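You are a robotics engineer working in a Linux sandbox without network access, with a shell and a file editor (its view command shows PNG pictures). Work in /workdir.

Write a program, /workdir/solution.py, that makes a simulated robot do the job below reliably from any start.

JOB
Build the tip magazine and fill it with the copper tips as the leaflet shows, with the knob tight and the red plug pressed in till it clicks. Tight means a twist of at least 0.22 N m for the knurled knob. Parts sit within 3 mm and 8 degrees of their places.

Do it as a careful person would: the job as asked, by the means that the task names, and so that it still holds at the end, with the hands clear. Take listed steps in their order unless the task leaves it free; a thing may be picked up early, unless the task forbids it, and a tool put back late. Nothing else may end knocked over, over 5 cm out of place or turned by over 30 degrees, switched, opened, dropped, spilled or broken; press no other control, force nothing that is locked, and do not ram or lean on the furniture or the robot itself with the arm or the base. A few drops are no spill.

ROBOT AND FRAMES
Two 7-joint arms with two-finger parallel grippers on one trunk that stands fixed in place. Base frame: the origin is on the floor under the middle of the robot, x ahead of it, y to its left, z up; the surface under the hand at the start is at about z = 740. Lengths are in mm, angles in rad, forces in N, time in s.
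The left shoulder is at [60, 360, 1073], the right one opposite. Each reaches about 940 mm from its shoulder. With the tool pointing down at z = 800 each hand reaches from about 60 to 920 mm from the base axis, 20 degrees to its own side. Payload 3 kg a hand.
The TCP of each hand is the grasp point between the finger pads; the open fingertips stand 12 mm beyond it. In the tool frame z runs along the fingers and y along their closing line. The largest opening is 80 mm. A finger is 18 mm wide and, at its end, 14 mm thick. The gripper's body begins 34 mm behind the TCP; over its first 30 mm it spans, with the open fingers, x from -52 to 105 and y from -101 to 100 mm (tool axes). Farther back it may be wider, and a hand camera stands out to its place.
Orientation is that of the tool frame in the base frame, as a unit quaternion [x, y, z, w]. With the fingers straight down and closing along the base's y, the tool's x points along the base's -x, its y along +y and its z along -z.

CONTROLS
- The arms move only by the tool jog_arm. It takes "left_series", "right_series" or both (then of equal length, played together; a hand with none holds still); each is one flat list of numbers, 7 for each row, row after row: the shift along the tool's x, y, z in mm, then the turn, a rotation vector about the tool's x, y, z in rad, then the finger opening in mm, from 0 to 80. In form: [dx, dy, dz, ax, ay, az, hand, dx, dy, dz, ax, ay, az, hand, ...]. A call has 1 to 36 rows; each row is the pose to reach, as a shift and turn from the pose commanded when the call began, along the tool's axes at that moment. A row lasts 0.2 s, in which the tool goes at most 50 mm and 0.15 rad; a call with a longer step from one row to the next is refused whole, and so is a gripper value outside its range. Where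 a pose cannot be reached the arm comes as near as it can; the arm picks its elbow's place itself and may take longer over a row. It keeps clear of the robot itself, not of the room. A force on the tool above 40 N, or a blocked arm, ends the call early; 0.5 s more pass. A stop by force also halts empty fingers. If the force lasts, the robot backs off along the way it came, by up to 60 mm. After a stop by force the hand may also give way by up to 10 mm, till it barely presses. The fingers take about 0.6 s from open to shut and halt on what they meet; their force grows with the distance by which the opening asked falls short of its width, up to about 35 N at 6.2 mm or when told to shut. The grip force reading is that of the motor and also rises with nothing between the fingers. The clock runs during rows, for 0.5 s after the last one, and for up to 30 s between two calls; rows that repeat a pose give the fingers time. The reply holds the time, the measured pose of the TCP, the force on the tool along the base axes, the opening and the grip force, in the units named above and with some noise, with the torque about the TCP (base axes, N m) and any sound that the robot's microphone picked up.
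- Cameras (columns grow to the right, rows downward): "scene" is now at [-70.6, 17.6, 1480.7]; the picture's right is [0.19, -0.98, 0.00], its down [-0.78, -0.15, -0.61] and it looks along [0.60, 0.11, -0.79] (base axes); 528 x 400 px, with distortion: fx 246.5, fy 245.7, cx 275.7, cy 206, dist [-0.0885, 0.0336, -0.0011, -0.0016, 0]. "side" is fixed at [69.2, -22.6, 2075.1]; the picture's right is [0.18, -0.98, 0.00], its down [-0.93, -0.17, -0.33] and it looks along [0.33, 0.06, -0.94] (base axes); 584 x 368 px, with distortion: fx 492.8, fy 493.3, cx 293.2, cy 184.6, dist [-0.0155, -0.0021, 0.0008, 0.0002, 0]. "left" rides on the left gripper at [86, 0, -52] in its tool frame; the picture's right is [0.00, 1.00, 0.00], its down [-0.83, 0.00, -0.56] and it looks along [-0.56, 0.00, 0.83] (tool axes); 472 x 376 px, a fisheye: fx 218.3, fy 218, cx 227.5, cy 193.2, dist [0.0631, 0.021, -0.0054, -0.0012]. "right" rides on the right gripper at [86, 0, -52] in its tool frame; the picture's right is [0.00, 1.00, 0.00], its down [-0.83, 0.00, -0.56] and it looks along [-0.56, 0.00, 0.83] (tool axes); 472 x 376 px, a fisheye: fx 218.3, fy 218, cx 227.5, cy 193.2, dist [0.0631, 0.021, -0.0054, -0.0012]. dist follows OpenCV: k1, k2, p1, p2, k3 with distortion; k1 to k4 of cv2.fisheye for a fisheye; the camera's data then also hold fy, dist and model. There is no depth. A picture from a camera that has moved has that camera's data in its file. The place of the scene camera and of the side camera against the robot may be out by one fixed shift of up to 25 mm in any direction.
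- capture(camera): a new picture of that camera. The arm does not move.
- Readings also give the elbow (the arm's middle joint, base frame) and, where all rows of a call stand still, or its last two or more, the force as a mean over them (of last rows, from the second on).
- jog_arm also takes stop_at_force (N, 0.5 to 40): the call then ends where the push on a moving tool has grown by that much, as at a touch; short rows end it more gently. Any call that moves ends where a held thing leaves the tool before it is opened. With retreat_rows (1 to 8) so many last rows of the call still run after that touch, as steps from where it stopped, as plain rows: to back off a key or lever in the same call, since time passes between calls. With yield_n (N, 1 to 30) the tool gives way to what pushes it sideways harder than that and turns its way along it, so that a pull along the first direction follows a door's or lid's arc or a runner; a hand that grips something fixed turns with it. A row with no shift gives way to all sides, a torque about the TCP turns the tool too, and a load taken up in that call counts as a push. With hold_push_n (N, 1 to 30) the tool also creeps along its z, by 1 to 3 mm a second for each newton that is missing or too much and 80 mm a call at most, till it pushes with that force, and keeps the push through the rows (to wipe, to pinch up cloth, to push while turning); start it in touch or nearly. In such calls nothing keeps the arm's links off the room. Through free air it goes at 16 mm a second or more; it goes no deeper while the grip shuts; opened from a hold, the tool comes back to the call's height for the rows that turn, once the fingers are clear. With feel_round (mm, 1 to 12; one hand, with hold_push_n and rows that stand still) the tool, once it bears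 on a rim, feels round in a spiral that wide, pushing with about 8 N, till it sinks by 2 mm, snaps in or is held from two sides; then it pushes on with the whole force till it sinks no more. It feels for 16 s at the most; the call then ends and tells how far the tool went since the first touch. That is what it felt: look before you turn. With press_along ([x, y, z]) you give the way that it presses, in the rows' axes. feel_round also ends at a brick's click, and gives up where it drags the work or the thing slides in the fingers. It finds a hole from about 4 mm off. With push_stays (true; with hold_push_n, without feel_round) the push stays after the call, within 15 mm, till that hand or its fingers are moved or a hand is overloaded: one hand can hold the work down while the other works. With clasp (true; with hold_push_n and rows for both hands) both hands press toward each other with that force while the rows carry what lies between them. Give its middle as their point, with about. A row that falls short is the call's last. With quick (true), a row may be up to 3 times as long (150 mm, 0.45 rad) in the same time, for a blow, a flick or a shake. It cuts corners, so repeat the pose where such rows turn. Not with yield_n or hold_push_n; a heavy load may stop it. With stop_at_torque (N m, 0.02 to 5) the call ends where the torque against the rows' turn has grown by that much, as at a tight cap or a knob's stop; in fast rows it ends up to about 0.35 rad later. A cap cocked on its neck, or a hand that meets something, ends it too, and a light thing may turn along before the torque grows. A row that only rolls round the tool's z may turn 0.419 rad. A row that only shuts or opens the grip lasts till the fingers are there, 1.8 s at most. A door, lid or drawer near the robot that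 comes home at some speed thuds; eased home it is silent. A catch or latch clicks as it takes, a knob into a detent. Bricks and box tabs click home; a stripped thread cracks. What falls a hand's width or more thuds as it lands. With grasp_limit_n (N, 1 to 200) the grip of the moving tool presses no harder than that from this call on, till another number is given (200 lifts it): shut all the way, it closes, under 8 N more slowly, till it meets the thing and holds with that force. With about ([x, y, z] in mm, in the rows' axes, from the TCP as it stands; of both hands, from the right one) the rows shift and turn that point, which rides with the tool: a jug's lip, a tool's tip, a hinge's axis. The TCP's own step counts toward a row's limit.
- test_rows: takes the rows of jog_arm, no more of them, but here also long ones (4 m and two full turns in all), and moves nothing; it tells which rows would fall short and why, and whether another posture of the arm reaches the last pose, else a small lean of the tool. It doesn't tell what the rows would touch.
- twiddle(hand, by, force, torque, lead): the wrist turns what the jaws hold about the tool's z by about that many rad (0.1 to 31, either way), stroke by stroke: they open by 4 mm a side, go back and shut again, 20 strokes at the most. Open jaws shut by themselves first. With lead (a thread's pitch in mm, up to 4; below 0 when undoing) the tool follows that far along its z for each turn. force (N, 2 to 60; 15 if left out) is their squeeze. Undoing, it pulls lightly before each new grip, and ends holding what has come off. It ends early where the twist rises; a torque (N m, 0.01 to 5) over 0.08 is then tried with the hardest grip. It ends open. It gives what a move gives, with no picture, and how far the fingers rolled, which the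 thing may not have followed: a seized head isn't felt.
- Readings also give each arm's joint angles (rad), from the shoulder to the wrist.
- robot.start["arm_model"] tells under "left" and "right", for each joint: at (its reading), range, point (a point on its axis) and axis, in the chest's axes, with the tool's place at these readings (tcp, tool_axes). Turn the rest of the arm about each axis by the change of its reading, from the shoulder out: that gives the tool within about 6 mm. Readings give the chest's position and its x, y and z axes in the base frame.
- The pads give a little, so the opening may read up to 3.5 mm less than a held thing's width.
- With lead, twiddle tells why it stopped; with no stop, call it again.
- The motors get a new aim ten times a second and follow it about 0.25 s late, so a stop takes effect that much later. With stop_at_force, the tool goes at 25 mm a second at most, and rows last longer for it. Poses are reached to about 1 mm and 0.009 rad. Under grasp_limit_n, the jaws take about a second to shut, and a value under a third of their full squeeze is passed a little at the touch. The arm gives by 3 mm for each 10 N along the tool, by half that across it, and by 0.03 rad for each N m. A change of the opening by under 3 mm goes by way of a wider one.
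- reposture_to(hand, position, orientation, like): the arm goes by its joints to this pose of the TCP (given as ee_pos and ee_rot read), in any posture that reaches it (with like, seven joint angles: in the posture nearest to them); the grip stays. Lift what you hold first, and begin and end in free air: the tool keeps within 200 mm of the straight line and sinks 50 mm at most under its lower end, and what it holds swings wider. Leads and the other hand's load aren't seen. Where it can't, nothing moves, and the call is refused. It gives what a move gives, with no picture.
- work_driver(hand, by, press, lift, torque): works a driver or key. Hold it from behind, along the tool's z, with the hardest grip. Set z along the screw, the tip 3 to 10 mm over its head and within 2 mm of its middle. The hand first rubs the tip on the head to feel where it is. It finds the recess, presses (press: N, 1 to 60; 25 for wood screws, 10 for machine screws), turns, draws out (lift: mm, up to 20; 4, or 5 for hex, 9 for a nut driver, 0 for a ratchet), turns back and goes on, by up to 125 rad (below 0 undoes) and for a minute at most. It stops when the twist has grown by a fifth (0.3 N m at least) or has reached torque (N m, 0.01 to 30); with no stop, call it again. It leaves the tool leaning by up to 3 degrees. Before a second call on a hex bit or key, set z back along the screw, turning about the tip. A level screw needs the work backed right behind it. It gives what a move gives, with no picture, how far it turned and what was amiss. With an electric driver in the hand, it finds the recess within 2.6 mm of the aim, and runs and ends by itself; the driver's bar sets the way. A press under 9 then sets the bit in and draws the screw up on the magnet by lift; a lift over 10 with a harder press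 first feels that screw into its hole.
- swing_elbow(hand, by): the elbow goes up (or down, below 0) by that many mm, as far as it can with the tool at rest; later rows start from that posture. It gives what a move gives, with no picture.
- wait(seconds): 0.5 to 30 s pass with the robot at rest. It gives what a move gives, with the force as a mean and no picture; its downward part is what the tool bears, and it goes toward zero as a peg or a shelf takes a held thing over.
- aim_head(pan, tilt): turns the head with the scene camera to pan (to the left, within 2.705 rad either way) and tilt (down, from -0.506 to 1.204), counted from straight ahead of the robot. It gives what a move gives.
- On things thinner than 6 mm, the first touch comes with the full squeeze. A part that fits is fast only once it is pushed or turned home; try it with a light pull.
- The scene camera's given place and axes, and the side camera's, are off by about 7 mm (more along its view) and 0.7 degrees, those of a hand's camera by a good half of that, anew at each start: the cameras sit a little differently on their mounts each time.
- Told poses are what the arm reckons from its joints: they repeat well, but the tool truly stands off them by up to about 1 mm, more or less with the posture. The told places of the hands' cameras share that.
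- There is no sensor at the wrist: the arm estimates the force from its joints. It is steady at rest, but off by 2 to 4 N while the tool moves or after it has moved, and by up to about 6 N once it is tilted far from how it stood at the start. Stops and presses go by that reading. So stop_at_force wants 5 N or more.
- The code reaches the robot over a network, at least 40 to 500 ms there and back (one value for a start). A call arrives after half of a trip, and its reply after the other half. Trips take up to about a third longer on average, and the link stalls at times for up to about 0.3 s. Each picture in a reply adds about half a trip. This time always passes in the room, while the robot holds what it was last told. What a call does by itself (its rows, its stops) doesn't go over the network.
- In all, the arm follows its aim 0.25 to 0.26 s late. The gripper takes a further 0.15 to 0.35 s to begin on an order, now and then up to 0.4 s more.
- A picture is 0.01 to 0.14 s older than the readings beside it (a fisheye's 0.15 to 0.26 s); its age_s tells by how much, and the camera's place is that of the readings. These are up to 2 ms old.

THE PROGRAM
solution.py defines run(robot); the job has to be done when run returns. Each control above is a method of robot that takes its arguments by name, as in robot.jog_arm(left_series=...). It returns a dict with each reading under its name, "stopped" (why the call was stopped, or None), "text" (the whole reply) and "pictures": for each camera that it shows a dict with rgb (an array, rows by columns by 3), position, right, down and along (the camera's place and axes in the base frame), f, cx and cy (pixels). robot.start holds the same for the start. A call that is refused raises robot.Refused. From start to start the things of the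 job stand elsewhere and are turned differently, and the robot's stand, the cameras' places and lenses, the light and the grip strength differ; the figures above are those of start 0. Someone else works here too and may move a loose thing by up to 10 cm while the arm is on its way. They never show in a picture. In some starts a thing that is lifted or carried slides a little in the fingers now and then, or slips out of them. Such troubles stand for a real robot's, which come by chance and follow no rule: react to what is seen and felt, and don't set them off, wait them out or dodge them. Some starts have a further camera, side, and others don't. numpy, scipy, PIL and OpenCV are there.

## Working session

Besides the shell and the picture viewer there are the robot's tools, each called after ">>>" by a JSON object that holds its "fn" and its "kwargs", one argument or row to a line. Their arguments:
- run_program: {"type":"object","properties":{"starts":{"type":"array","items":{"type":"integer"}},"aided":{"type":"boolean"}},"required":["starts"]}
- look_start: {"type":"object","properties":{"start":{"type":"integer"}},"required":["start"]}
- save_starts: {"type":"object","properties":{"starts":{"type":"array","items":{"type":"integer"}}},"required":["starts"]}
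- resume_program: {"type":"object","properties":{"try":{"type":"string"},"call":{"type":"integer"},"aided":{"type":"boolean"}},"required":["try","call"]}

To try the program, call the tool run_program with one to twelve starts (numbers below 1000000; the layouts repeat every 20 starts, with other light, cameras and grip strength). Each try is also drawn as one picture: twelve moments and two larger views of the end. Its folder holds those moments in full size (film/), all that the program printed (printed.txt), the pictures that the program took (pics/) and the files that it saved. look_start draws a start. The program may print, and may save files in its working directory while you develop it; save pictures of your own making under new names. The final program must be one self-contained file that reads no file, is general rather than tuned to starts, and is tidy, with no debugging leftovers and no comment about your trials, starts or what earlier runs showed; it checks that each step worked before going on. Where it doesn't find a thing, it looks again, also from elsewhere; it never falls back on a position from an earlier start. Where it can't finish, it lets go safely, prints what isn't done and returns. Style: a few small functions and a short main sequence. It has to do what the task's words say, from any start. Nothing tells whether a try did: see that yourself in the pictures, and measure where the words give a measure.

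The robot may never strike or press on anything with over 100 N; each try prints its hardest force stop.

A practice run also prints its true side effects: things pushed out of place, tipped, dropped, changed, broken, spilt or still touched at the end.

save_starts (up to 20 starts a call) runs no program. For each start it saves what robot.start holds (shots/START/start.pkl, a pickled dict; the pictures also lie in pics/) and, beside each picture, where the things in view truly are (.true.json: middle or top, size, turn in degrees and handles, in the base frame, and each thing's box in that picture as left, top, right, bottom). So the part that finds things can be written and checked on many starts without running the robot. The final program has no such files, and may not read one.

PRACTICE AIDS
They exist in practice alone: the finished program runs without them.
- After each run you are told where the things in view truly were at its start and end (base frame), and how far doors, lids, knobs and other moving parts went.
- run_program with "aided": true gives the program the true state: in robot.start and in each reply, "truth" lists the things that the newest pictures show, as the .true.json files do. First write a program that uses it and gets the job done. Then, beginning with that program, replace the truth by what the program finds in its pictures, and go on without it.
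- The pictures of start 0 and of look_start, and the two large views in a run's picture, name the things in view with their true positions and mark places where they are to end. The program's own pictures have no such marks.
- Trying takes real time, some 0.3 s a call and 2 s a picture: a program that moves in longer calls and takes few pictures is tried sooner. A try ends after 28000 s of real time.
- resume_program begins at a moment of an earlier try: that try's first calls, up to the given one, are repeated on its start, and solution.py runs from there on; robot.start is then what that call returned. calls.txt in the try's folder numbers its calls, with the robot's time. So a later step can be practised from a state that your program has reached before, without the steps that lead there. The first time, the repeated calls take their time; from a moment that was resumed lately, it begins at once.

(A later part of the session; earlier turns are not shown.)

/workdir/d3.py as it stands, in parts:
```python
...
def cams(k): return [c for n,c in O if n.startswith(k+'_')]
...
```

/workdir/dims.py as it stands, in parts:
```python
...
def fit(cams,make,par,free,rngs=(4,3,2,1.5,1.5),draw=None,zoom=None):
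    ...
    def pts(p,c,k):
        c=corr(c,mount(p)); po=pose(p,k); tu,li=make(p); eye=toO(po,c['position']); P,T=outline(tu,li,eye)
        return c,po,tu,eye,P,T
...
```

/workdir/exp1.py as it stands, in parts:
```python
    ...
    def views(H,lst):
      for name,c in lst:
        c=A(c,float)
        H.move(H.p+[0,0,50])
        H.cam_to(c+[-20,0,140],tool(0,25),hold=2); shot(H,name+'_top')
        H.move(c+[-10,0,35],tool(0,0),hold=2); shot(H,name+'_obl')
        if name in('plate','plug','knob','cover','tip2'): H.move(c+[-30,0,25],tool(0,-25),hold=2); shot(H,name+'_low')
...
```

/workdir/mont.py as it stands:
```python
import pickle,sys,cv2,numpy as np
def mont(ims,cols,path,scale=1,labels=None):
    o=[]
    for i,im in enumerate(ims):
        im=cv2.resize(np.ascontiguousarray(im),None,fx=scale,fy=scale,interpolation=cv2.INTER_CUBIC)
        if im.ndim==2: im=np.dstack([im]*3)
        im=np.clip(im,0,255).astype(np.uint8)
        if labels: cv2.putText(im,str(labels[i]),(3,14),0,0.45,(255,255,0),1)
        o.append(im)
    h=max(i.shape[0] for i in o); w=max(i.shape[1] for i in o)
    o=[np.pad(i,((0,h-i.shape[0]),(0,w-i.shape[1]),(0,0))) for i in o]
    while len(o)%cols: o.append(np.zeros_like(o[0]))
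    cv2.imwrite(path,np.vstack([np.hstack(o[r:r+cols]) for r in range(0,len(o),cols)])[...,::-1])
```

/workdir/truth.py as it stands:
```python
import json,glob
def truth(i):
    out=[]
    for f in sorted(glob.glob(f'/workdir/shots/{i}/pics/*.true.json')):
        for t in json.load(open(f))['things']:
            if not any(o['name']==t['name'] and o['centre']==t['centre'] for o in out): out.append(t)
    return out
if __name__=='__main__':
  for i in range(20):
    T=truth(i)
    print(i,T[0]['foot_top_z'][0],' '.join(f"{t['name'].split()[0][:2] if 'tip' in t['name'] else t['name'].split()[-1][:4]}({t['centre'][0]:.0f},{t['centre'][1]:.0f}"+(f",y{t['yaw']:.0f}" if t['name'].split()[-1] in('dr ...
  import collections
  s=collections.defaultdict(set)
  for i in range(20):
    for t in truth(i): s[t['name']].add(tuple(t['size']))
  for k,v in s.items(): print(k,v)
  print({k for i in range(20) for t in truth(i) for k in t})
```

View /workdir/v/a.png

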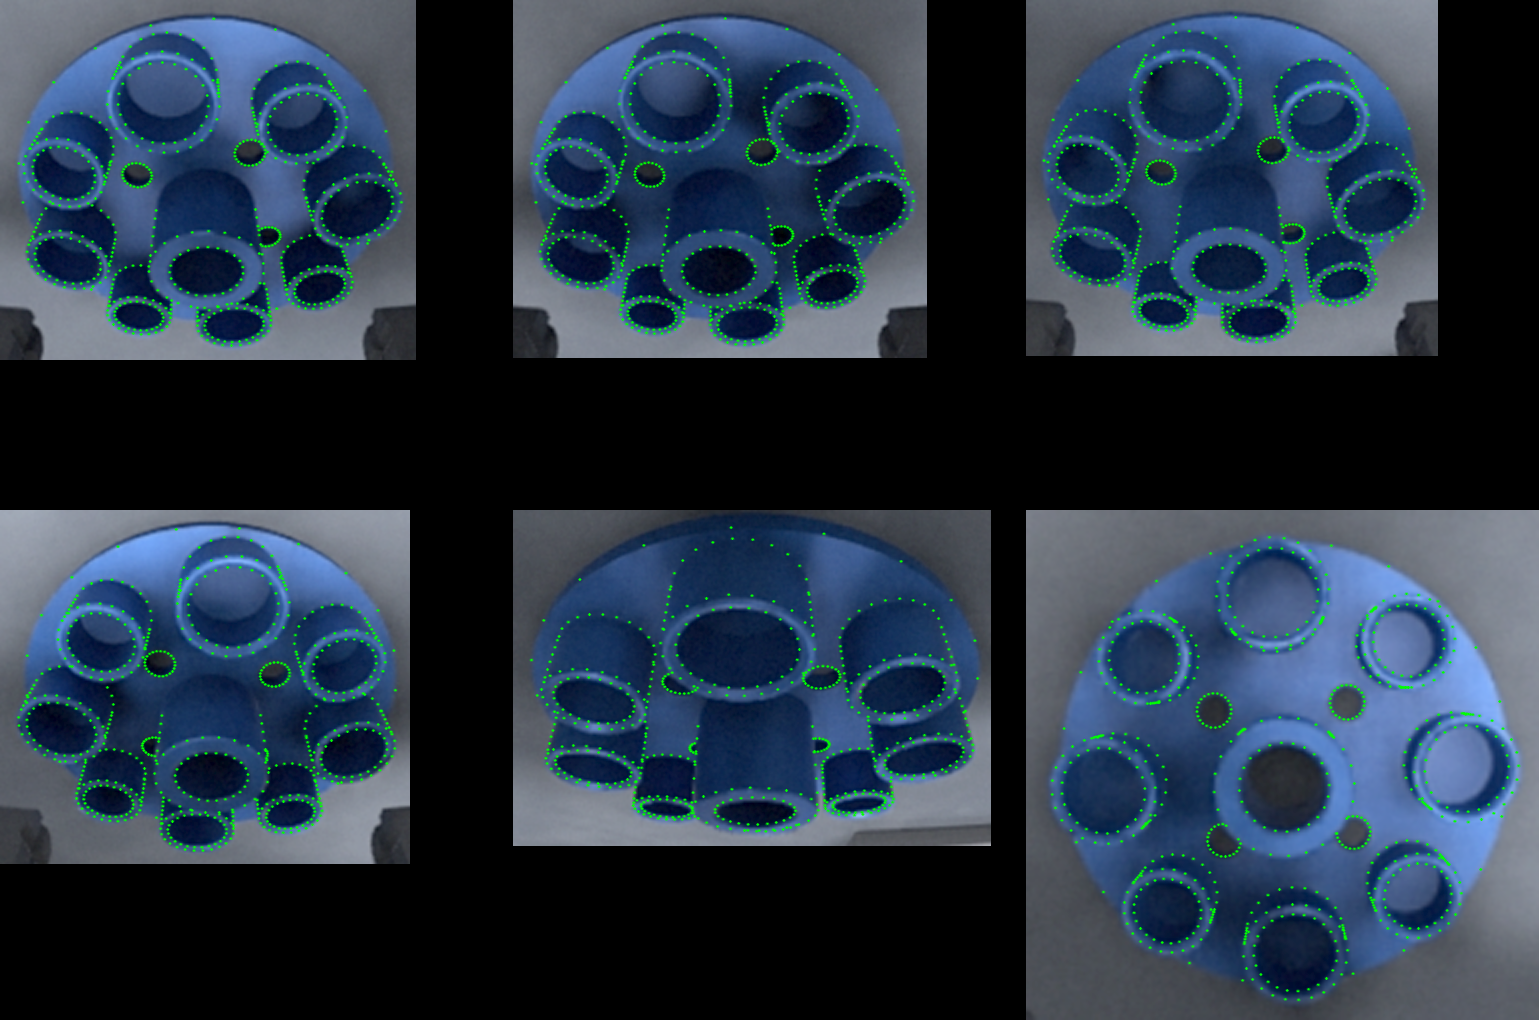

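View /workdir/v/b.png

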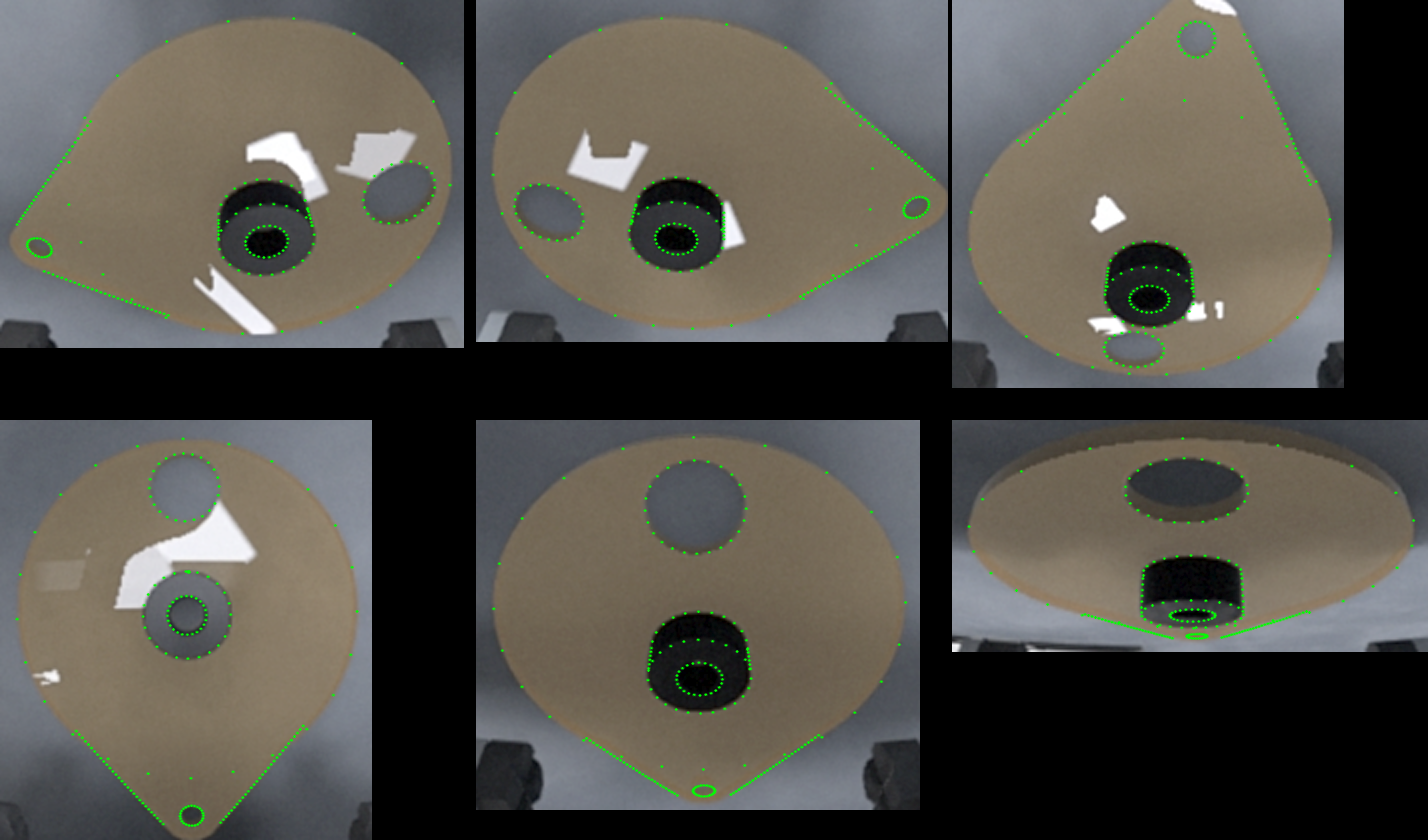

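```bash
cd /workdir; python3 - <<'E'
from d3 import *
def tube(p): return [(0,0,p['r'],p['ri'],p['b'],p['h'],'tisb')],[]
for k,xy,par in (('tip',(408,-76),dict(r=10,ri=7,b=2,h=27)),('tip2',(632,-129),dict(r=10,ri=7,b=2,h=27)),('bush',(438,53),dict(r=9,ri=5.5,b=0,h=36)),('knob',(665.5,195),dict(r=17,ri=4.5,b=4,h=19))):
    par.update(x=xy[0],y=xy[1],z=740,yaw=0); print(k); fit(cams(k),tube,par,['x','y','r','ri','b','h'],rngs=(4,3,2,2,1.5),draw=f'v/{k}.png',zoom=6)
def plug(p): return [(0,0,p['r'],0,p['b'],p['h'],'tsb'),(0,0,p['R'],0,p['f']-1,p['f'],'t')],[]
par=dict(x=721,y=-4,z=740,yaw=0,r=7.5,b=9,h=21,R=15,f=7); fit(cams('plug'),plug,par,['x','y','r','b','h','R','f'],rngs=(4,3,2,2,1.5),draw='v/plug.png',zoom=6)
def rack(p):
    C=[(a*p['hx'],b*p['hy'],p['h']) for a,b in((-1,-1),(1,-1),(1,1),(-1,1))]
    return [(a*p['ax'],b*p['ay'],p['r'],0,p['h']-.1,p['h'],'t') for a in(-.5,.5) for b in(-1.5,-.5,.5,1.5)],[(C[i-1],C[i]) for i in range(4)]
c=cams('rack'); c+= [cc for n,cc in O if n in('plate_-120_150_0','plate_-180_150_0','plate_-180_90_0')]
ims=[cv2.imread(f'v/{k}.png')[...,::-1] for k in('tip2','knob','plug')]
ims.append(np.hstack([top(cc,[535,-150,760],240,1.6) for cc in c[:3]]))
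mont(ims,1,'v/a.png')
E
```

```text
tip
med 0.174 135 {'x': 408.3, 'y': -75.41, 'r': 9.72, 'ri': 7.34, 'b': 16.66, 'h': 27.41}
tip2
med 0.201 206 {'x': 632.3, 'y': -128.88, 'r': 9.71, 'ri': 7.24, 'b': 3.38, 'h': 27.38}
bush
med 0.245 144 {'x': 437.59, 'y': 52.94, 'r': 8.65, 'ri': 5.31, 'b': 0.44, 'h': 35.68}
knob
med 0.198 203 {'x': 666.1, 'y': 195.36, 'r': 16.36, 'ri': 4.84, 'b': 5.15, 'h': 18.95}
med 0.218 196 {'x': 721.59, 'y': -3.65, 'r': 7.89, 'b': 7.67, 'h': 19.81, 'R': 15.04, 'f': 6.03}
```

View /workdir/v/a.png

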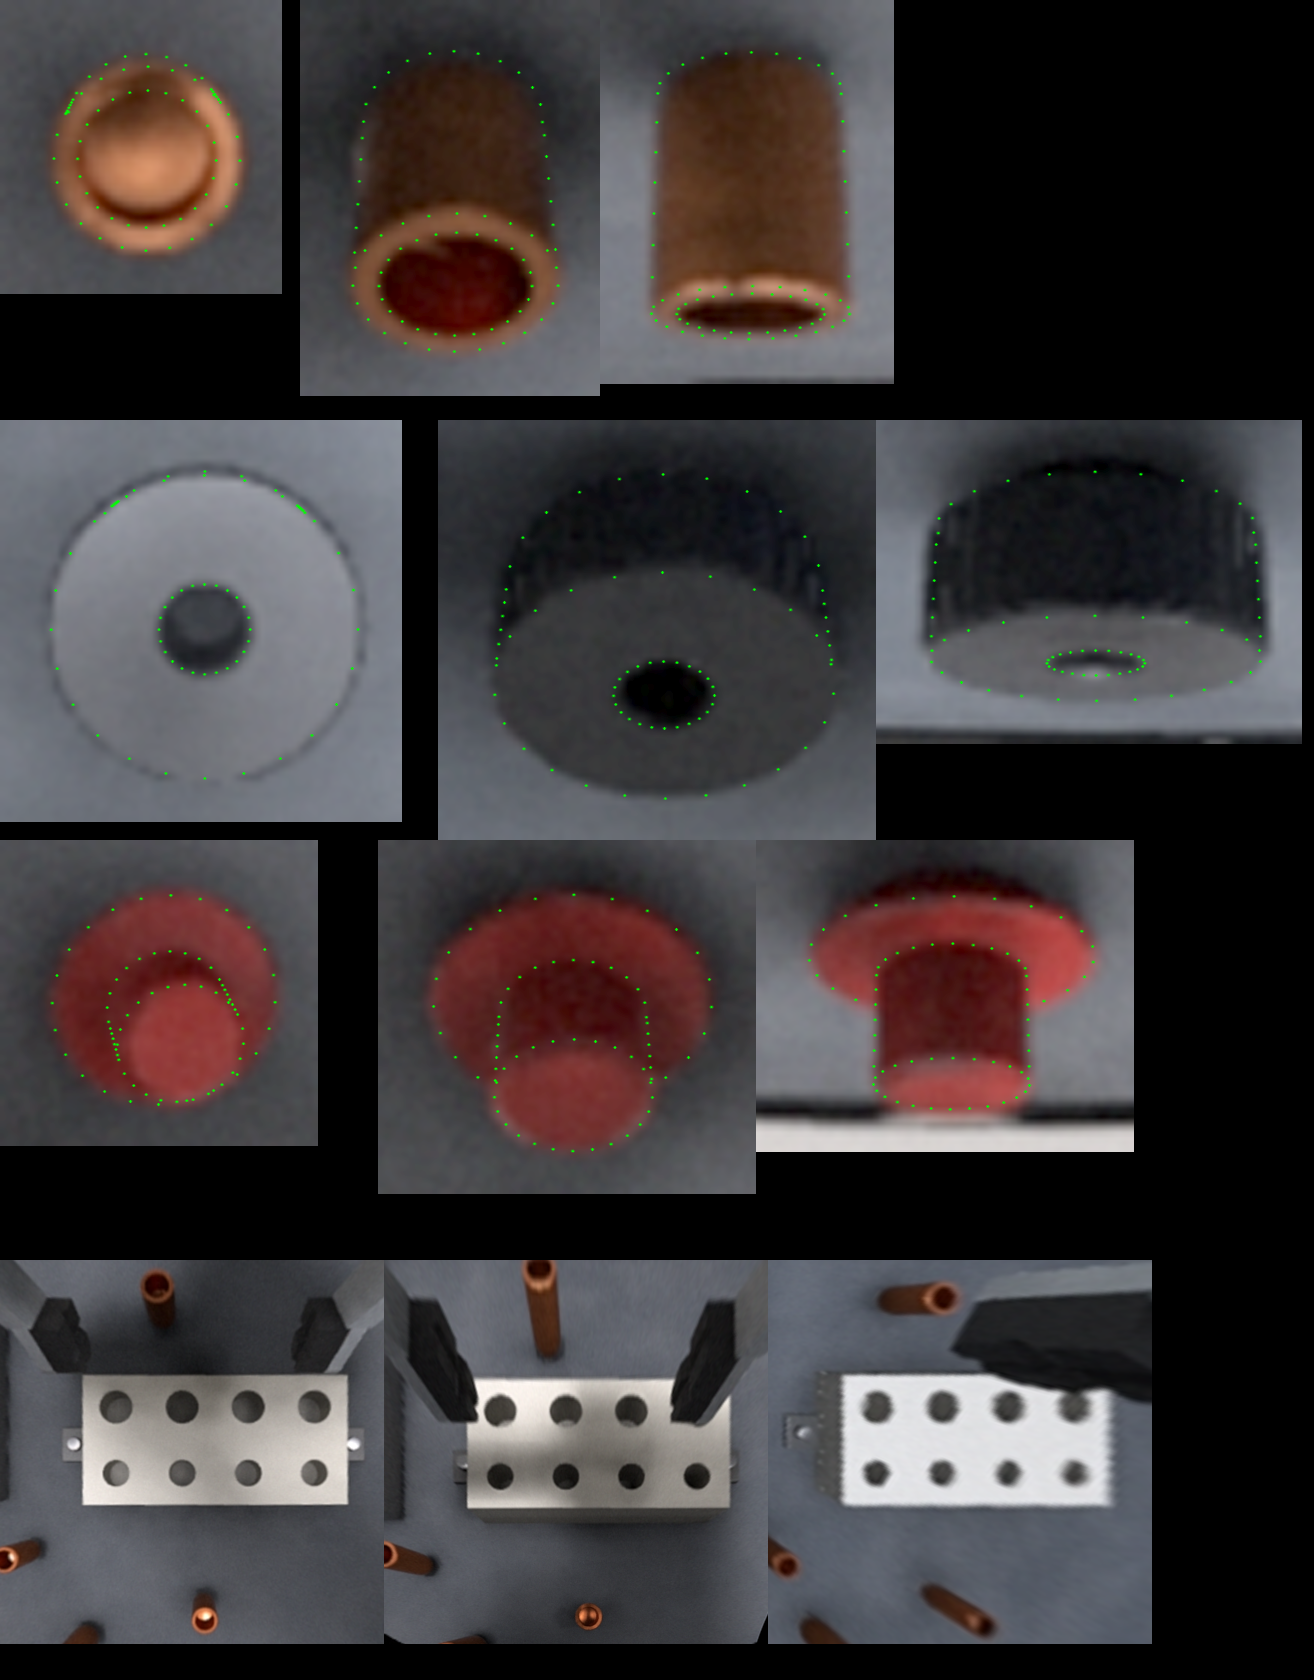

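```bash
mkdir -p /workdir/src; cd /workdir/src; cat > a_geom.py <<'E'
"""Builds the tip magazine: bush, drum, four large and four small tips, cover, knob, plug.

Poses are 4 x 4 matrices in the base frame, in mm. A part's frame lies in the middle of its
underside with z along its axis; the plate's frame lies at the foot of the spindle with x toward
the guide post. Everything is measured by fitting outlines to the hand cameras' pictures.
"""
from dataclasses import dataclass
from functools import cached_property
from itertools import product

import cv2
import numpy as np
from numpy.linalg import inv, norm
from scipy.spatial.transform import Rotation

TABLE = 740.0
DEG = np.pi / 180


class Trouble(Exception):
    """A step did not work."""


# ---------------------------------------------------------------- poses

def shift(x=0.0, y=0.0, z=0.0):
    pose = np.eye(4)
    pose[:3, 3] = x, y, z
    return pose


def turn(x=0.0, y=0.0, z=0.0):
    pose = np.eye(4)
    pose[:3, :3] = cv2.Rodrigues(np.array([x, y, z], float))[0]
    return pose


def apply(pose, points):
    return np.asarray(points) @ pose[:3, :3].T + pose[:3, 3]


def nudged(pose, by):
    """The pose shifted by by[:3] and turned about its own origin by by[3:6], in base axes."""
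    return shift(*(pose[:3, 3] + by[:3])) @ turn(*by[3:6]) @ shift(*-pose[:3, 3]) @ pose


def rotvec(pose):
    return Rotation.from_matrix(pose[:3, :3]).as_rotvec()


def wrap(angle, period=2 * np.pi):
    return (angle + period / 2) % period - period / 2


def bearing(vector):
    return np.arctan2(vector[1], vector[0])


def tilt(pose):
    return np.arccos(np.clip(pose[2, 2], -1, 1))


def apart(a, b):
    """The level distance between two poses."""
    return norm(a[:2, 3] - b[:2, 3])


def tool_pose(point, yaw=0.0, lean=0.0):
    """Fingers down at point, the camera looking along yaw; lean tips the hand away from it."""
    return shift(*point) @ turn(z=yaw) @ turn(y=np.pi + lean)


# ---------------------------------------------------------------- shapes

def circle(x, y, z, radius, count):
    """Points on a level circle and the tangents there."""
    a = (np.arange(count) + 0.5) * 2 * np.pi / count
    c, s, zero = np.cos(a), np.sin(a), np.zeros(count)
    return np.c_[x + radius * c, y + radius * s, zero + z], np.c_[-s, c, zero]


def segment(start, end, count):
    """Points on a straight edge and the tangents there."""
    way = np.subtract(end, start, dtype=float)
    points = start + np.linspace(0.08, 0.92, count)[:, None] * way
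    return points, np.tile(way / norm(way), (count, 1))


@dataclass(eq=False)
class Shape:
    """Upright tubes (x, y, outer radius, bore radius, bottom, top) and straight edges."""
    name: str
    colour: str
    tubes: list
    lines: tuple = ()
    grip_z: float = 0.0   # height of the TCP when the first tube is gripped from above

    @property
    def width(self):
        return 2 * self.tubes[0][2]

    @property
    def radius(self):
        return max(tube[2] for tube in self.tubes)

    @property
    def height(self):
        return max(tube[5] for tube in self.tubes)

    def outline(self, eye):
        """Points and tangents of the edges that an eye at this place can see."""
        curves = [segment(a, b, 24) for a, b in self.lines]
        for x, y, outer, bore, bottom, top in self.tubes:
            count = int(10 + outer)
            near, far = (top, bottom) if eye[2] > (top + bottom) / 2 else (bottom, top)
            curves.append(circle(x, y, near, outer, count))
            if bore and eye[2] > top:
                curves.append(circle(x, y, top, bore, count))
            if top - bottom > 3:
                curves.append(circle(x, y, far, outer, count))
            if top - bottom > 8:
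                toward = eye[:2] - (x, y)
                for side in (-1, 1):
                    a = bearing(toward) + side * np.arccos(outer / max(outer, norm(toward)))
                    at = x + outer * np.cos(a), y + outer * np.sin(a)
                    curves.append(segment((*at, bottom), (*at, top), int((top - bottom) / 3)))
        points, tangents = (np.vstack(c) for c in zip(*curves))
        seen = ~self.hides(points, eye)
        return points[seen], tangents[seen]

    def hides(self, points, eye, margin=-0.25):
        """Which points lie behind the tubes for this eye."""
        x, y, outer, _, bottom, top = np.array(self.tubes, float).T[:, :, None]
        way = eye - points + 1e-9
        ends = (np.stack([bottom - margin, top + margin]) - points[:, 2]) / way[:, 2]
        enter, leave = np.clip(np.sort(ends, axis=0), 0, 1)
        dx, dy = points[:, 0] - x, points[:, 1] - y
        t = np.clip(-(dx * way[:, 0] + dy * way[:, 1]) / (way[:, :2] ** 2).sum(1), enter, leave)
        inside = np.hypot(dx + t * way[:, 0], dy + t * way[:, 1]) < outer + margin
        return (inside & (leave > enter) & (top > bottom)).any(0)

    @cached_property
    def cloud(self):
        """Points all over the tubes' walls."""
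        return np.vstack([circle(x, y, z, outer, int(8 + 2 * outer))[0]
                          for x, y, outer, _, bottom, top in self.tubes
                          for z in np.linspace(top, bottom, 2 + int((top - bottom) / 10))])


def pocket(index):
    """The seat of a tip in the drum; even ones are large."""
    return turn(z=index * np.pi / 4) @ shift(43, 0, 6)


PLATE_TOP = 15.0
CORNERS = [(-72.7, -87.7, -0.5), (92.7, -87.7, -0.5), (92.7, 87.7, -0.5), (-72.7, 87.7, -0.5)]
BOLTS = [(-61, -76), (81, -76), (81, 76), (-61, 76)]
PLATE = Shape('base plate', 'grey',
              [(0, 0, 4.9, 0, 0, 51), (0, 0, 3.9, 0, 51, 64), (76, 0, 6.7, 0, 0, 36.5),
               (76, 0, 3.6, 0, 36.5, 46), (-16.5, -16.5, 3.9, 0, 0, 7)]
              + [(x, y, 6.3, 0, 0.3, 0.3) for x, y in BOLTS],
              tuple(zip(CORNERS, CORNERS[1:] + CORNERS[:1])))
BUSH = Shape('bronze bush', 'bronze', [(0, 0, 8.8, 5.4, 0, 36)], grip_z=35)
DRUM = Shape('drum', 'blue',
             [(0, 0, 15, 9.5, 6, 32), (0, 0, 57.8, 0, 0, 6)]
             + [(*pocket(i)[:2, 3], 12.8, 10.3, 6, 19.8) for i in (0, 2, 4, 6)]
             + [(*pocket(i)[:2, 3], 10.8, 8.3, 6, 19.8) for i in (1, 3, 5, 7)]
             + [(x, y, 4.3, 0, 6, 6) for x, y in product((-16.6, 16.6), repeat=2)], grip_z=33.5)
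LARGE = Shape('large tip', 'copper', [(0, 0, 9.9, 7.2, 2.5, 27), (0, 0, 7.5, 0, 0, 2.5)], grip_z=28)
SMALL = Shape('small tip', 'copper', [(0, 0, 7.9, 5.5, 2, 25), (0, 0, 6, 0, 0, 2)], grip_z=28)
COVER = Shape('cover', 'amber',
              [(0, 0, 13.8, 6, 4, 16), (0, 0, 60, 0, 1, 4), (-43, 0, 11.8, 0, 4, 4),
               (76, 0, 4.4, 0, 4, 4)],
              (((44, -38.8, 4), (80.5, -10, 4)), ((44, 38.8, 4), (80.5, 10, 4))), grip_z=18)
KNOB = Shape('knob', 'black', [(0, 0, 16.7, 4.7, 4.5, 19), (0, 0, 10, 0, 0, 4.5)], grip_z=17)
PLUG = Shape('red plug', 'red',
             [(0, 0, 7.9, 0, 7.5, 20.3), (0, 0, 15, 0, 5, 6.3), (0, 0, 12, 0, 0, 5)], grip_z=22)


@dataclass(eq=False)
class Thing:
    shape: Shape
    pose: np.ndarray

    @property
    def cloud(self):
        return apply(self.pose, self.shape.cloud)

    @property
    def middle(self):
        return apply(self.pose, (0, 0, self.shape.height / 2))


def hand_boxes(opening):
    """The hand as boxes (low corner, high corner) in the tool frame, fingers and body first."""
    boxes = []
    for side in (-1, 1):
        for half, inner, outer, back, front in ((9, 0, 14, -9, 12), (10, 0, 20, -20, -9),
                                                (10.5, 8, 26, -34, -20)):
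            ys = sorted(side * (opening / 2 + y) for y in (inner, outer))
            boxes.append([(-half, ys[0], back), (half, ys[1], front)])
    return np.array(boxes + [[(-22, -102, -100), (22, 102, -34)], [(-53, -20, -90), (0, 20, -45)],
                             [(0, -17, -100), (98, 17, -44)], [(0, -17, -100), (110, 17, -52)],
                             [(-60, -85, -220), (60, 85, -112)]])


E
cat > b_vision.py <<'E'
# ---------------------------------------------------------------- pictures

ON_TABLE = np.array([20, 20, 0.02, 1e-5, 1e-5, 0.3])
UPRIGHT = np.array([5, 5, 0.7, 1e-5, 1e-5, 0.1])
MOUNT_PLAY = np.array([5, 5, 5, 0.01, 0.01, 0.01])


def sample(image, pixels, interpolation=cv2.INTER_LINEAR):
    return cv2.remap(image, pixels.astype(np.float32), None, interpolation)


class View:
    """A picture of a hand's fisheye camera, with where it was taken from."""

    def __init__(self, picture, tool, opening, mount):
        self.lens, self.tool, self.opening, self.mount = picture, tool, opening, mount
        self.image = cv2.GaussianBlur(np.asarray(picture['rgb'], np.float32), (0, 0), 0.7)
        self.told = np.eye(4)
        self.told[:3] = np.transpose([picture[k] for k in ('right', 'down', 'along', 'position')])

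    @property
    def pose(self):
        return self.told @ shift(*self.mount[:3]) @ turn(*self.mount[3:])

    @property
    def eye(self):
        return self.pose[:3, 3]

    def pixels(self, points):
        x, y, z = np.moveaxis(apply(inv(self.pose), points), -1, 0)
        off_axis = np.hypot(x, y) + 1e-9
        angle = np.minimum(np.arctan2(off_axis, z), 1.5)
        scale = angle * np.polyval([*self.lens['dist'][3::-1], 1], angle ** 2) / off_axis
        return np.stack([self.lens['f'] * x * scale + self.lens['cx'] - 0.5,
                         self.lens['fy'] * y * scale + self.lens['cy'] - 0.5], -1)

    def frames(self, pixels):
        """Which pixels lie well inside the picture and its image circle."""
        rows, columns = self.image.shape[:2]
        u, v = pixels[..., 0], pixels[..., 1]
        lit = np.hypot(u - self.lens['cx'], v - self.lens['cy']) < 1.12 * self.lens['f']
        return lit & (u > 3) & (u < columns - 4) & (v > 3) & (v < rows - 4)

    def sees(self, points, others=()):
        """Which points are in the picture and hidden neither by the hand nor by the others."""
        eye, local = apply(inv(self.tool), self.eye), apply(inv(self.tool), points)
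        ends = (hand_boxes(self.opening)[:7, :, None] - local) / (eye - local + 1e-9)
        behind_hand = np.maximum(ends.min(1).max(2), 0.03) < np.minimum(ends.max(1).min(2), 1)
        seen = self.frames(self.pixels(points)) & ~behind_hand.any(0)
        for other in others:
            back = inv(other.pose)
            seen &= ~other.shape.hides(apply(back, points), apply(back, self.eye), 0.8)
        return seen

    def edges(self, thing, span, others=()):
        """For each visible outline point: itself, the nearest edge's pixel, normal and weight."""
        points, tangents = thing.shape.outline(apply(inv(thing.pose), self.eye))
        seen = self.sees(apply(thing.pose, points), others)
        points, tangents = points[seen], tangents[seen]
        if not len(points):
            return points, np.zeros((0, 2)), np.zeros((0, 2)), np.zeros(0)
        at = self.pixels(apply(thing.pose, points))
        along = self.pixels(apply(thing.pose, points + 0.1 * tangents)) - at
        normals = along[:, ::-1] * (-1, 1) / (norm(along, axis=1, keepdims=True) + 1e-12)
        steps = np.arange(-span - 0.75, span + 0.76, 0.25)
        colours = sample(self.image, at[:, None] + steps[:, None] * normals[:, None], cv2.INTER_CUBIC)
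        slope = norm(colours[:, 4:] - colours[:, :-4], axis=2)
        before, here, after = slope[:, :-2], slope[:, 1:-1], slope[:, 2:]
        offsets = steps[3:-3] + 0.125 * (before - after) / np.minimum(before - 2 * here + after, -1e-3)
        contrast = np.maximum(here - 2, 0) / (colours[:, 3:-3].mean(2) + 25)
        contrast *= (here > before) & (here >= after)
        best = np.arange(len(at)), (contrast * np.exp(-(steps[3:-3] / span) ** 2)).argmax(1)
        offset = np.clip(offsets[best], -span, span)
        return points, at + offset[:, None] * normals, normals, np.minimum(contrast[best] / 0.1, 1)


def misfits(thing, views, matches):
    """How many pixels each outline point lies off its edge."""
    return np.concatenate([((view.pixels(apply(thing.pose, points)) - at) * normals).sum(1)
                           for view, (points, at, normals, _) in zip(views, matches)])


def settle(thing, views, adjust, slack, spans, others=()):
    """Finds the values for adjust() that lay the outline on the edges; returns the share that fits."""
    values = np.zeros(len(slack))

    def errors(trial):
        adjust(trial)
        return misfits(thing, views, matches)

    for span in spans:
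        matches = [view.edges(thing, span, others) for view in views]
        strength = np.concatenate([match[3] for match in matches])
        error = errors(values)
        slopes = np.transpose([(errors(values + step) - error) / 1e-3
                               for step in np.diag(slack) * 1e-3])
        step = np.zeros(len(slack))
        for _ in range(4):
            weighted = slopes.T * strength / (1 + (3 * (error + slopes @ step) / span) ** 2)
            step = -np.linalg.solve(weighted @ slopes + np.eye(len(slack)),
                                    weighted @ error + values / slack)
        values += step * slack
        error = errors(values)
    return float(np.sum(strength * np.exp(-error ** 2)) / max(len(error), 20))


def fit(thing, views, slack, spans=(5, 3, 2, 2), others=()):
    """Moves the thing, within about slack, to where the views show it; returns the share that fits."""
    start = thing.pose

    def adjust(values):
        thing.pose = nudged(start, values)

    return settle(thing, views, adjust, slack, spans, others)


def fit_mount(plate, views):
    """Fits the plate and, with it, how the camera of these views sits on its hand."""
    start, mount = plate.pose, views[0].mount
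    before = mount.copy()

    def adjust(values):
        plate.pose = nudged(start, values)
        mount[:] = before + values[6:]

    return settle(plate, views, adjust, np.r_[ON_TABLE, MOUNT_PLAY], (12, 9, 6, 4, 3, 2, 2))


# ---------------------------------------------------------------- finding things

BENCH = (220, 1060, -560, 640)
CELL = 2.0


def grid(area, height):
    """Points above the table, over an area given as (x from, x to, y from, y to)."""
    x, y = np.mgrid[area[0]:area[1]:CELL, area[2]:area[3]:CELL]
    return np.stack([x, y, np.full_like(x, TABLE + height)], -1)


def around(point, reach):
    return point[0] - reach, point[0] + reach, point[1] - reach, point[1] + reach


def blur(chart, sigma):
    return cv2.GaussianBlur(chart.astype(np.float32), (0, 0), sigma / CELL)


def peaks(chart, least, spacing):
    """The cells where a chart has a local top over least, highest first."""
    size = int(spacing / CELL) * 2 + 1
    cells = np.argwhere((chart >= cv2.dilate(chart, np.ones((size, size)))) & (chart > least))
    return sorted(map(tuple, cells), key=lambda cell: -chart[cell])


def find_plate(view, area=BENCH):
    """The base plate by its four dark bolts, and the share of its outline that fits."""
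    points = grid(area, PLATE_TOP + 2)
    light = sample(view.image[..., 0], view.pixels(points)) + 10
    ground = cv2.morphologyEx(light, cv2.MORPH_CLOSE, np.ones((11, 11)))
    spots = blur(1 - light / ground, 3)
    spots = np.clip(spots - blur(spots, 8), 0, 0.2)
    guesses = []
    for yaw in np.arange(-90, 90, 2) * DEG:
        cells = np.round(BOLTS @ turn(z=yaw)[:2, :2].T / CELL).astype(int)
        votes = sum(np.sqrt(np.roll(spots, -cell, (0, 1))) for cell in cells)
        guesses += [(votes[cell], *points[cell][:2], yaw) for cell in peaks(votes, 0.9, 20)[:3]]
    found = [(0.0, None)]
    for _, x, y, yaw in sorted(guesses, reverse=True)[:8]:
        for flip in (np.eye(4), shift(20) @ turn(z=np.pi)):
            plate = Thing(PLATE, shift(x, y, TABLE + PLATE_TOP) @ turn(z=yaw) @ flip)
            found.append((fit(plate, [view], np.array([20, 20, 6, 1e-5, 1e-5, 0.1])), plate))
    return max(found, key=lambda pair: pair[0])


E
cd ..; cat > dev.py <<'E'
import glob,pickle,json,time,os,sys
os.environ['OMP_NUM_THREADS']='1'; os.environ['OPENBLAS_NUM_THREADS']='1'
open('/workdir/core.py','w').write(''.join(open(f).read() for f in sorted(glob.glob('/workdir/src/[a-z]_*.py'))))
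import core
from core import *
from mont import mont
from truth import truth
np.set_printoptions(precision=2,suppress=True,linewidth=170)
def told(r,s):
    T=shift(*r[s+'_ee_pos']); T[:3,:3]=Rotation.from_quat(r[s+'_ee_rot']).as_matrix(); return T
def overlay(view,things,size=300,others=(),pad=10,focus=None):
    qs=[]
    for t in things:
        P,_=t.shape.outline(apply(inv(t.pose),view.eye)); P=apply(t.pose,P); q=view.pixels(P); s=view.sees(P,[o for o in list(others)+list(things) if o is not t]); qs.append(q[s] if s.any() else q[:1])
    q=np.vstack(qs); f=q if focus is None else qs[focus]
    lo=np.clip(f.min(0)-pad,0,[440,350]).astype(int); hi=np.clip(f.max(0)+pad,lo+20,[472,376]).astype(int); S=size/max(hi-lo)
    im=cv2.resize(view.lens['rgb'][lo[1]:hi[1],lo[0]:hi[0]],None,fx=S,fy=S,interpolation=cv2.INTER_CUBIC)
    im=(255*(im/255)**.7).astype(np.uint8)
    for k,qq in enumerate(qs):
      for u in qq: cv2.circle(im,tuple((((u-lo+.5)*S-.5)*8).astype(int)),5,[(0,255,0),(255,255,0),(0,255,255),(255,0,255)][k%4],-1,cv2.LINE_AA,3)
    return im
E
python3 - <<'E'
from dev import *
for i in range(20):
    d=pickle.load(open(f'shots/{i}/start.pkl','rb')); o=[]
    t0=time.time()
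    for s in('left','right'):
        v=View(d['pictures'][s],told(d,s),80,np.zeros(6)); sc,p=find_plate(v)
        o.append(f'{sc:.2f} {p.pose[:3,3].round()} {bearing(p.pose[:,0])/DEG:.0f}' if p else 'none')
    print(i,o,round(time.time()-t0,1))
E
```

```text
0 ['0.83 [577.  70. 761.] 0', '0.76 [573.  71. 762.] -0'] 0.7
1 ['0.85 [580. 169. 755.] -0', '0.77 [569. 168. 761.] 0'] 0.7
2 ['0.85 [630.  21. 755.] 0', '0.80 [626.  19. 754.] -0'] 0.7
3 ['0.82 [577.  73. 752.] 0', '0.79 [574.  69. 761.] -0'] 0.7
4 ['0.84 [676.  14. 756.] 0', '0.80 [672.  16. 762.] -0'] 0.7
5 ['0.85 [575.  24. 755.] -0', '0.76 [583.  20. 752.] -0'] 0.7
6 ['0.86 [579.  21. 758.] -0', '0.75 [570.  16. 764.] -0'] 0.7
7 ['0.86 [578. 167. 751.] -0', '0.29 [621.  23. 742.] -165'] 0.7
8 ['0.80 [630.  15. 751.] 0', '0.69 [628.   8. 753.] 0'] 0.7
9 ['0.81 [580.  18. 755.] 0', '0.78 [577.  22. 762.] -0'] 0.7
10 ['0.77 [573.  75. 759.] -0', '0.78 [578.  67. 760.] 0'] 0.7
11 ['0.80 [677. 168. 749.] -0', '0.83 [687. 165. 749.] -0'] 0.7
12 ['0.86 [574.  72. 760.] 0', '0.80 [571.  65. 766.] 0'] 0.7
13 ['0.83 [575. 173. 752.] -0', '0.72 [572. 169. 761.] -0'] 0.7
14 ['0.77 [623.  21. 761.] -0', '0.78 [628.  17. 759.] -0'] 0.7
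15 ['0.82 [574.  72. 758.] 0', '0.77 [574.  69. 753.] 1'] 0.7
16 ['0.85 [577. 173. 762.] -0', '0.71 [570. 168. 765.] 0'] 0.7
17 ['0.82 [624.  68. 756.] 0', '0.80 [624.  64. 755.] 0'] 0.7
18 ['0.82 [581.  24. 754.] -0', '0.83 [581.  15. 756.] 1'] 0.7
19 ['0.86 [579.  65. 747.] -0', '0.74 [571.  63. 756.] -0'] 0.7
```

```bash
cd /workdir; cat > src/d_hand.py <<'E'
# ---------------------------------------------------------------- hands

class Hand:
    """One arm with its gripper and camera."""

    def __init__(self, robot, side):
        self.robot, self.side, self.reply = robot, side, robot.start
        self.sign = 1 if side == 'left' else -1
        self.shoulder = np.add(robot.start['chest position'], robot.start['arm_model'][side]['point'][0])
        self.aim, self.opening = self.pose, 80.0
        self.mount = np.zeros(6)

    def read(self, name):
        return np.array(self.reply[f'{self.side}_{name}'], float)

    @property
    def pose(self):
        return shift(*self.read('ee_pos')) @ turn(*Rotation.from_quat(self.read('ee_rot')).as_rotvec())

    def wrist_turn(self, pose):
        """How far the last joint is from the middle of its range at this pose."""
        outward = bearing(pose[:3, 3] - self.shoulder)
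        return wrap(bearing(pose[:, 1]) - np.pi / 2 - outward + self.sign * np.pi / 4)

    def coordinates(self, pose):
        """Place, yaw, lean and roll, with the yaw counted within the wrist's range."""
        yaw, lean, roll = Rotation.from_matrix((pose @ turn(y=-np.pi))[:3, :3]).as_euler('ZYX')
        middle = bearing(pose[:3, 3] - self.shoulder) - self.sign * np.pi / 4
        return np.r_[pose[:3, 3], middle + wrap(yaw - middle), lean, roll]

    def reaches(self, pose):
        wrist = apply(pose, (0, 0, -207)) - self.shoulder
        return 290 < norm(wrist) < 795 and abs(self.wrist_turn(pose)) < 145 * DEG

    def do(self, control, **arguments):
        self.reply = getattr(self.robot, control)(**arguments)
        return self.reply

    def move(self, *poses, opening=None, step=45.0, rest=0, **options):
        """Goes through the poses by step mm a row; returns whether nothing stopped it."""
        self.opening = self.opening if opening is None else float(opening)
        path, goal = [self.coordinates(self.aim)], self.aim
        for goal in poses:
            way = self.coordinates(goal) - path[-1]
            count = int(max(norm(way[:3]) / step, np.abs(way[3:]).sum() / 0.14)) + 1
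            path += [path[-1] + way * (k + 1) / count for k in range(count)]
        path = [shift(*c[:3]) @ turn(z=c[3]) @ turn(y=c[4]) @ turn(x=c[5]) @ turn(y=np.pi)
                for c in path[1:] + path[-1:] * rest]
        for first in range(0, len(path), 36):
            piece = path[first:first + 36]
            rows = [[*row[:3, 3], *rotvec(row), self.opening] for row in inv(self.aim) @ piece]
            self.do('jog_arm', **{f'{self.side}_series': np.ravel(rows).tolist()}, **options)
            self.aim = piece[-1]
            if self.reply['stopped'] or 'out of reach' in self.reply['text']:
                self.aim = self.pose
                return False
        return True

    def look(self):
        picture = self.robot.capture(camera=self.side)['pictures'][self.side]
        return View(picture, self.pose, float(self.read('grip_width')), self.mount)


E
cat > wrap.py <<'E'


# ======== practice recorder (not part of the final program)
_run = run
def run(robot):
    import pickle, time
    log = []
    class Proxy:
        start = robot.start
        Refused = robot.Refused
        def __getattr__(s, name):
            def call(**kw):
                r = getattr(robot, name)(**kw)
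                log.append((name, kw, r))
                globals()['CALL'] = len(log)
                return r
            return call
    t0 = time.time()
    try:
        _run(Proxy())
    finally:
        pickle.dump((robot.start, log), open('log.pkl', 'wb'))
        print('real', round(time.time() - t0), 'cpu', round(time.process_time()))
E
cat > exp3.py <<'E'
def run(robot):
    np.set_printoptions(precision=3,suppress=True,linewidth=170)
    hands=[Hand(robot,'left'),Hand(robot,'right')]
    views=[]
    for h in hands:
        h.move(tool_pose((520,50+h.sign*230,1010),0,20*DEG),rest=2); views.append(h.look())
    sc,plate=max((find_plate(v) for v in views),key=lambda p:p[0])
    c=plate.pose[:3,3]
    for h in hands:
        h.move(tool_pose((700,c[1]+h.sign*280,960),0,5*DEG),rest=2); views.append(h.look())
        h.move(tool_pose((420,h.sign*480,1000)))
    for h in hands:
        mid=bearing(c-h.shoulder)-h.sign*np.pi/4; vs=[]
        for a,z in ((120,160),(40,110),(-40,160),(-120,110),(-120,200)):
            h.move(tool_pose(c+(0,0,z),mid+h.sign*a*DEG),rest=2); vs.append(h.look())
        p=Thing(PLATE,plate.pose.copy()); p.pose[2,3]=TABLE+PLATE_TOP
        print(h.side,round(fit_mount(p,vs),2),p.pose[:3,3],h.mount)
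        h.move(tool_pose((420,h.sign*480,1000)))
E
python3 -c "import dev"; cat core.py exp3.py wrap.py > solution.py
```

```text
(no output)
```

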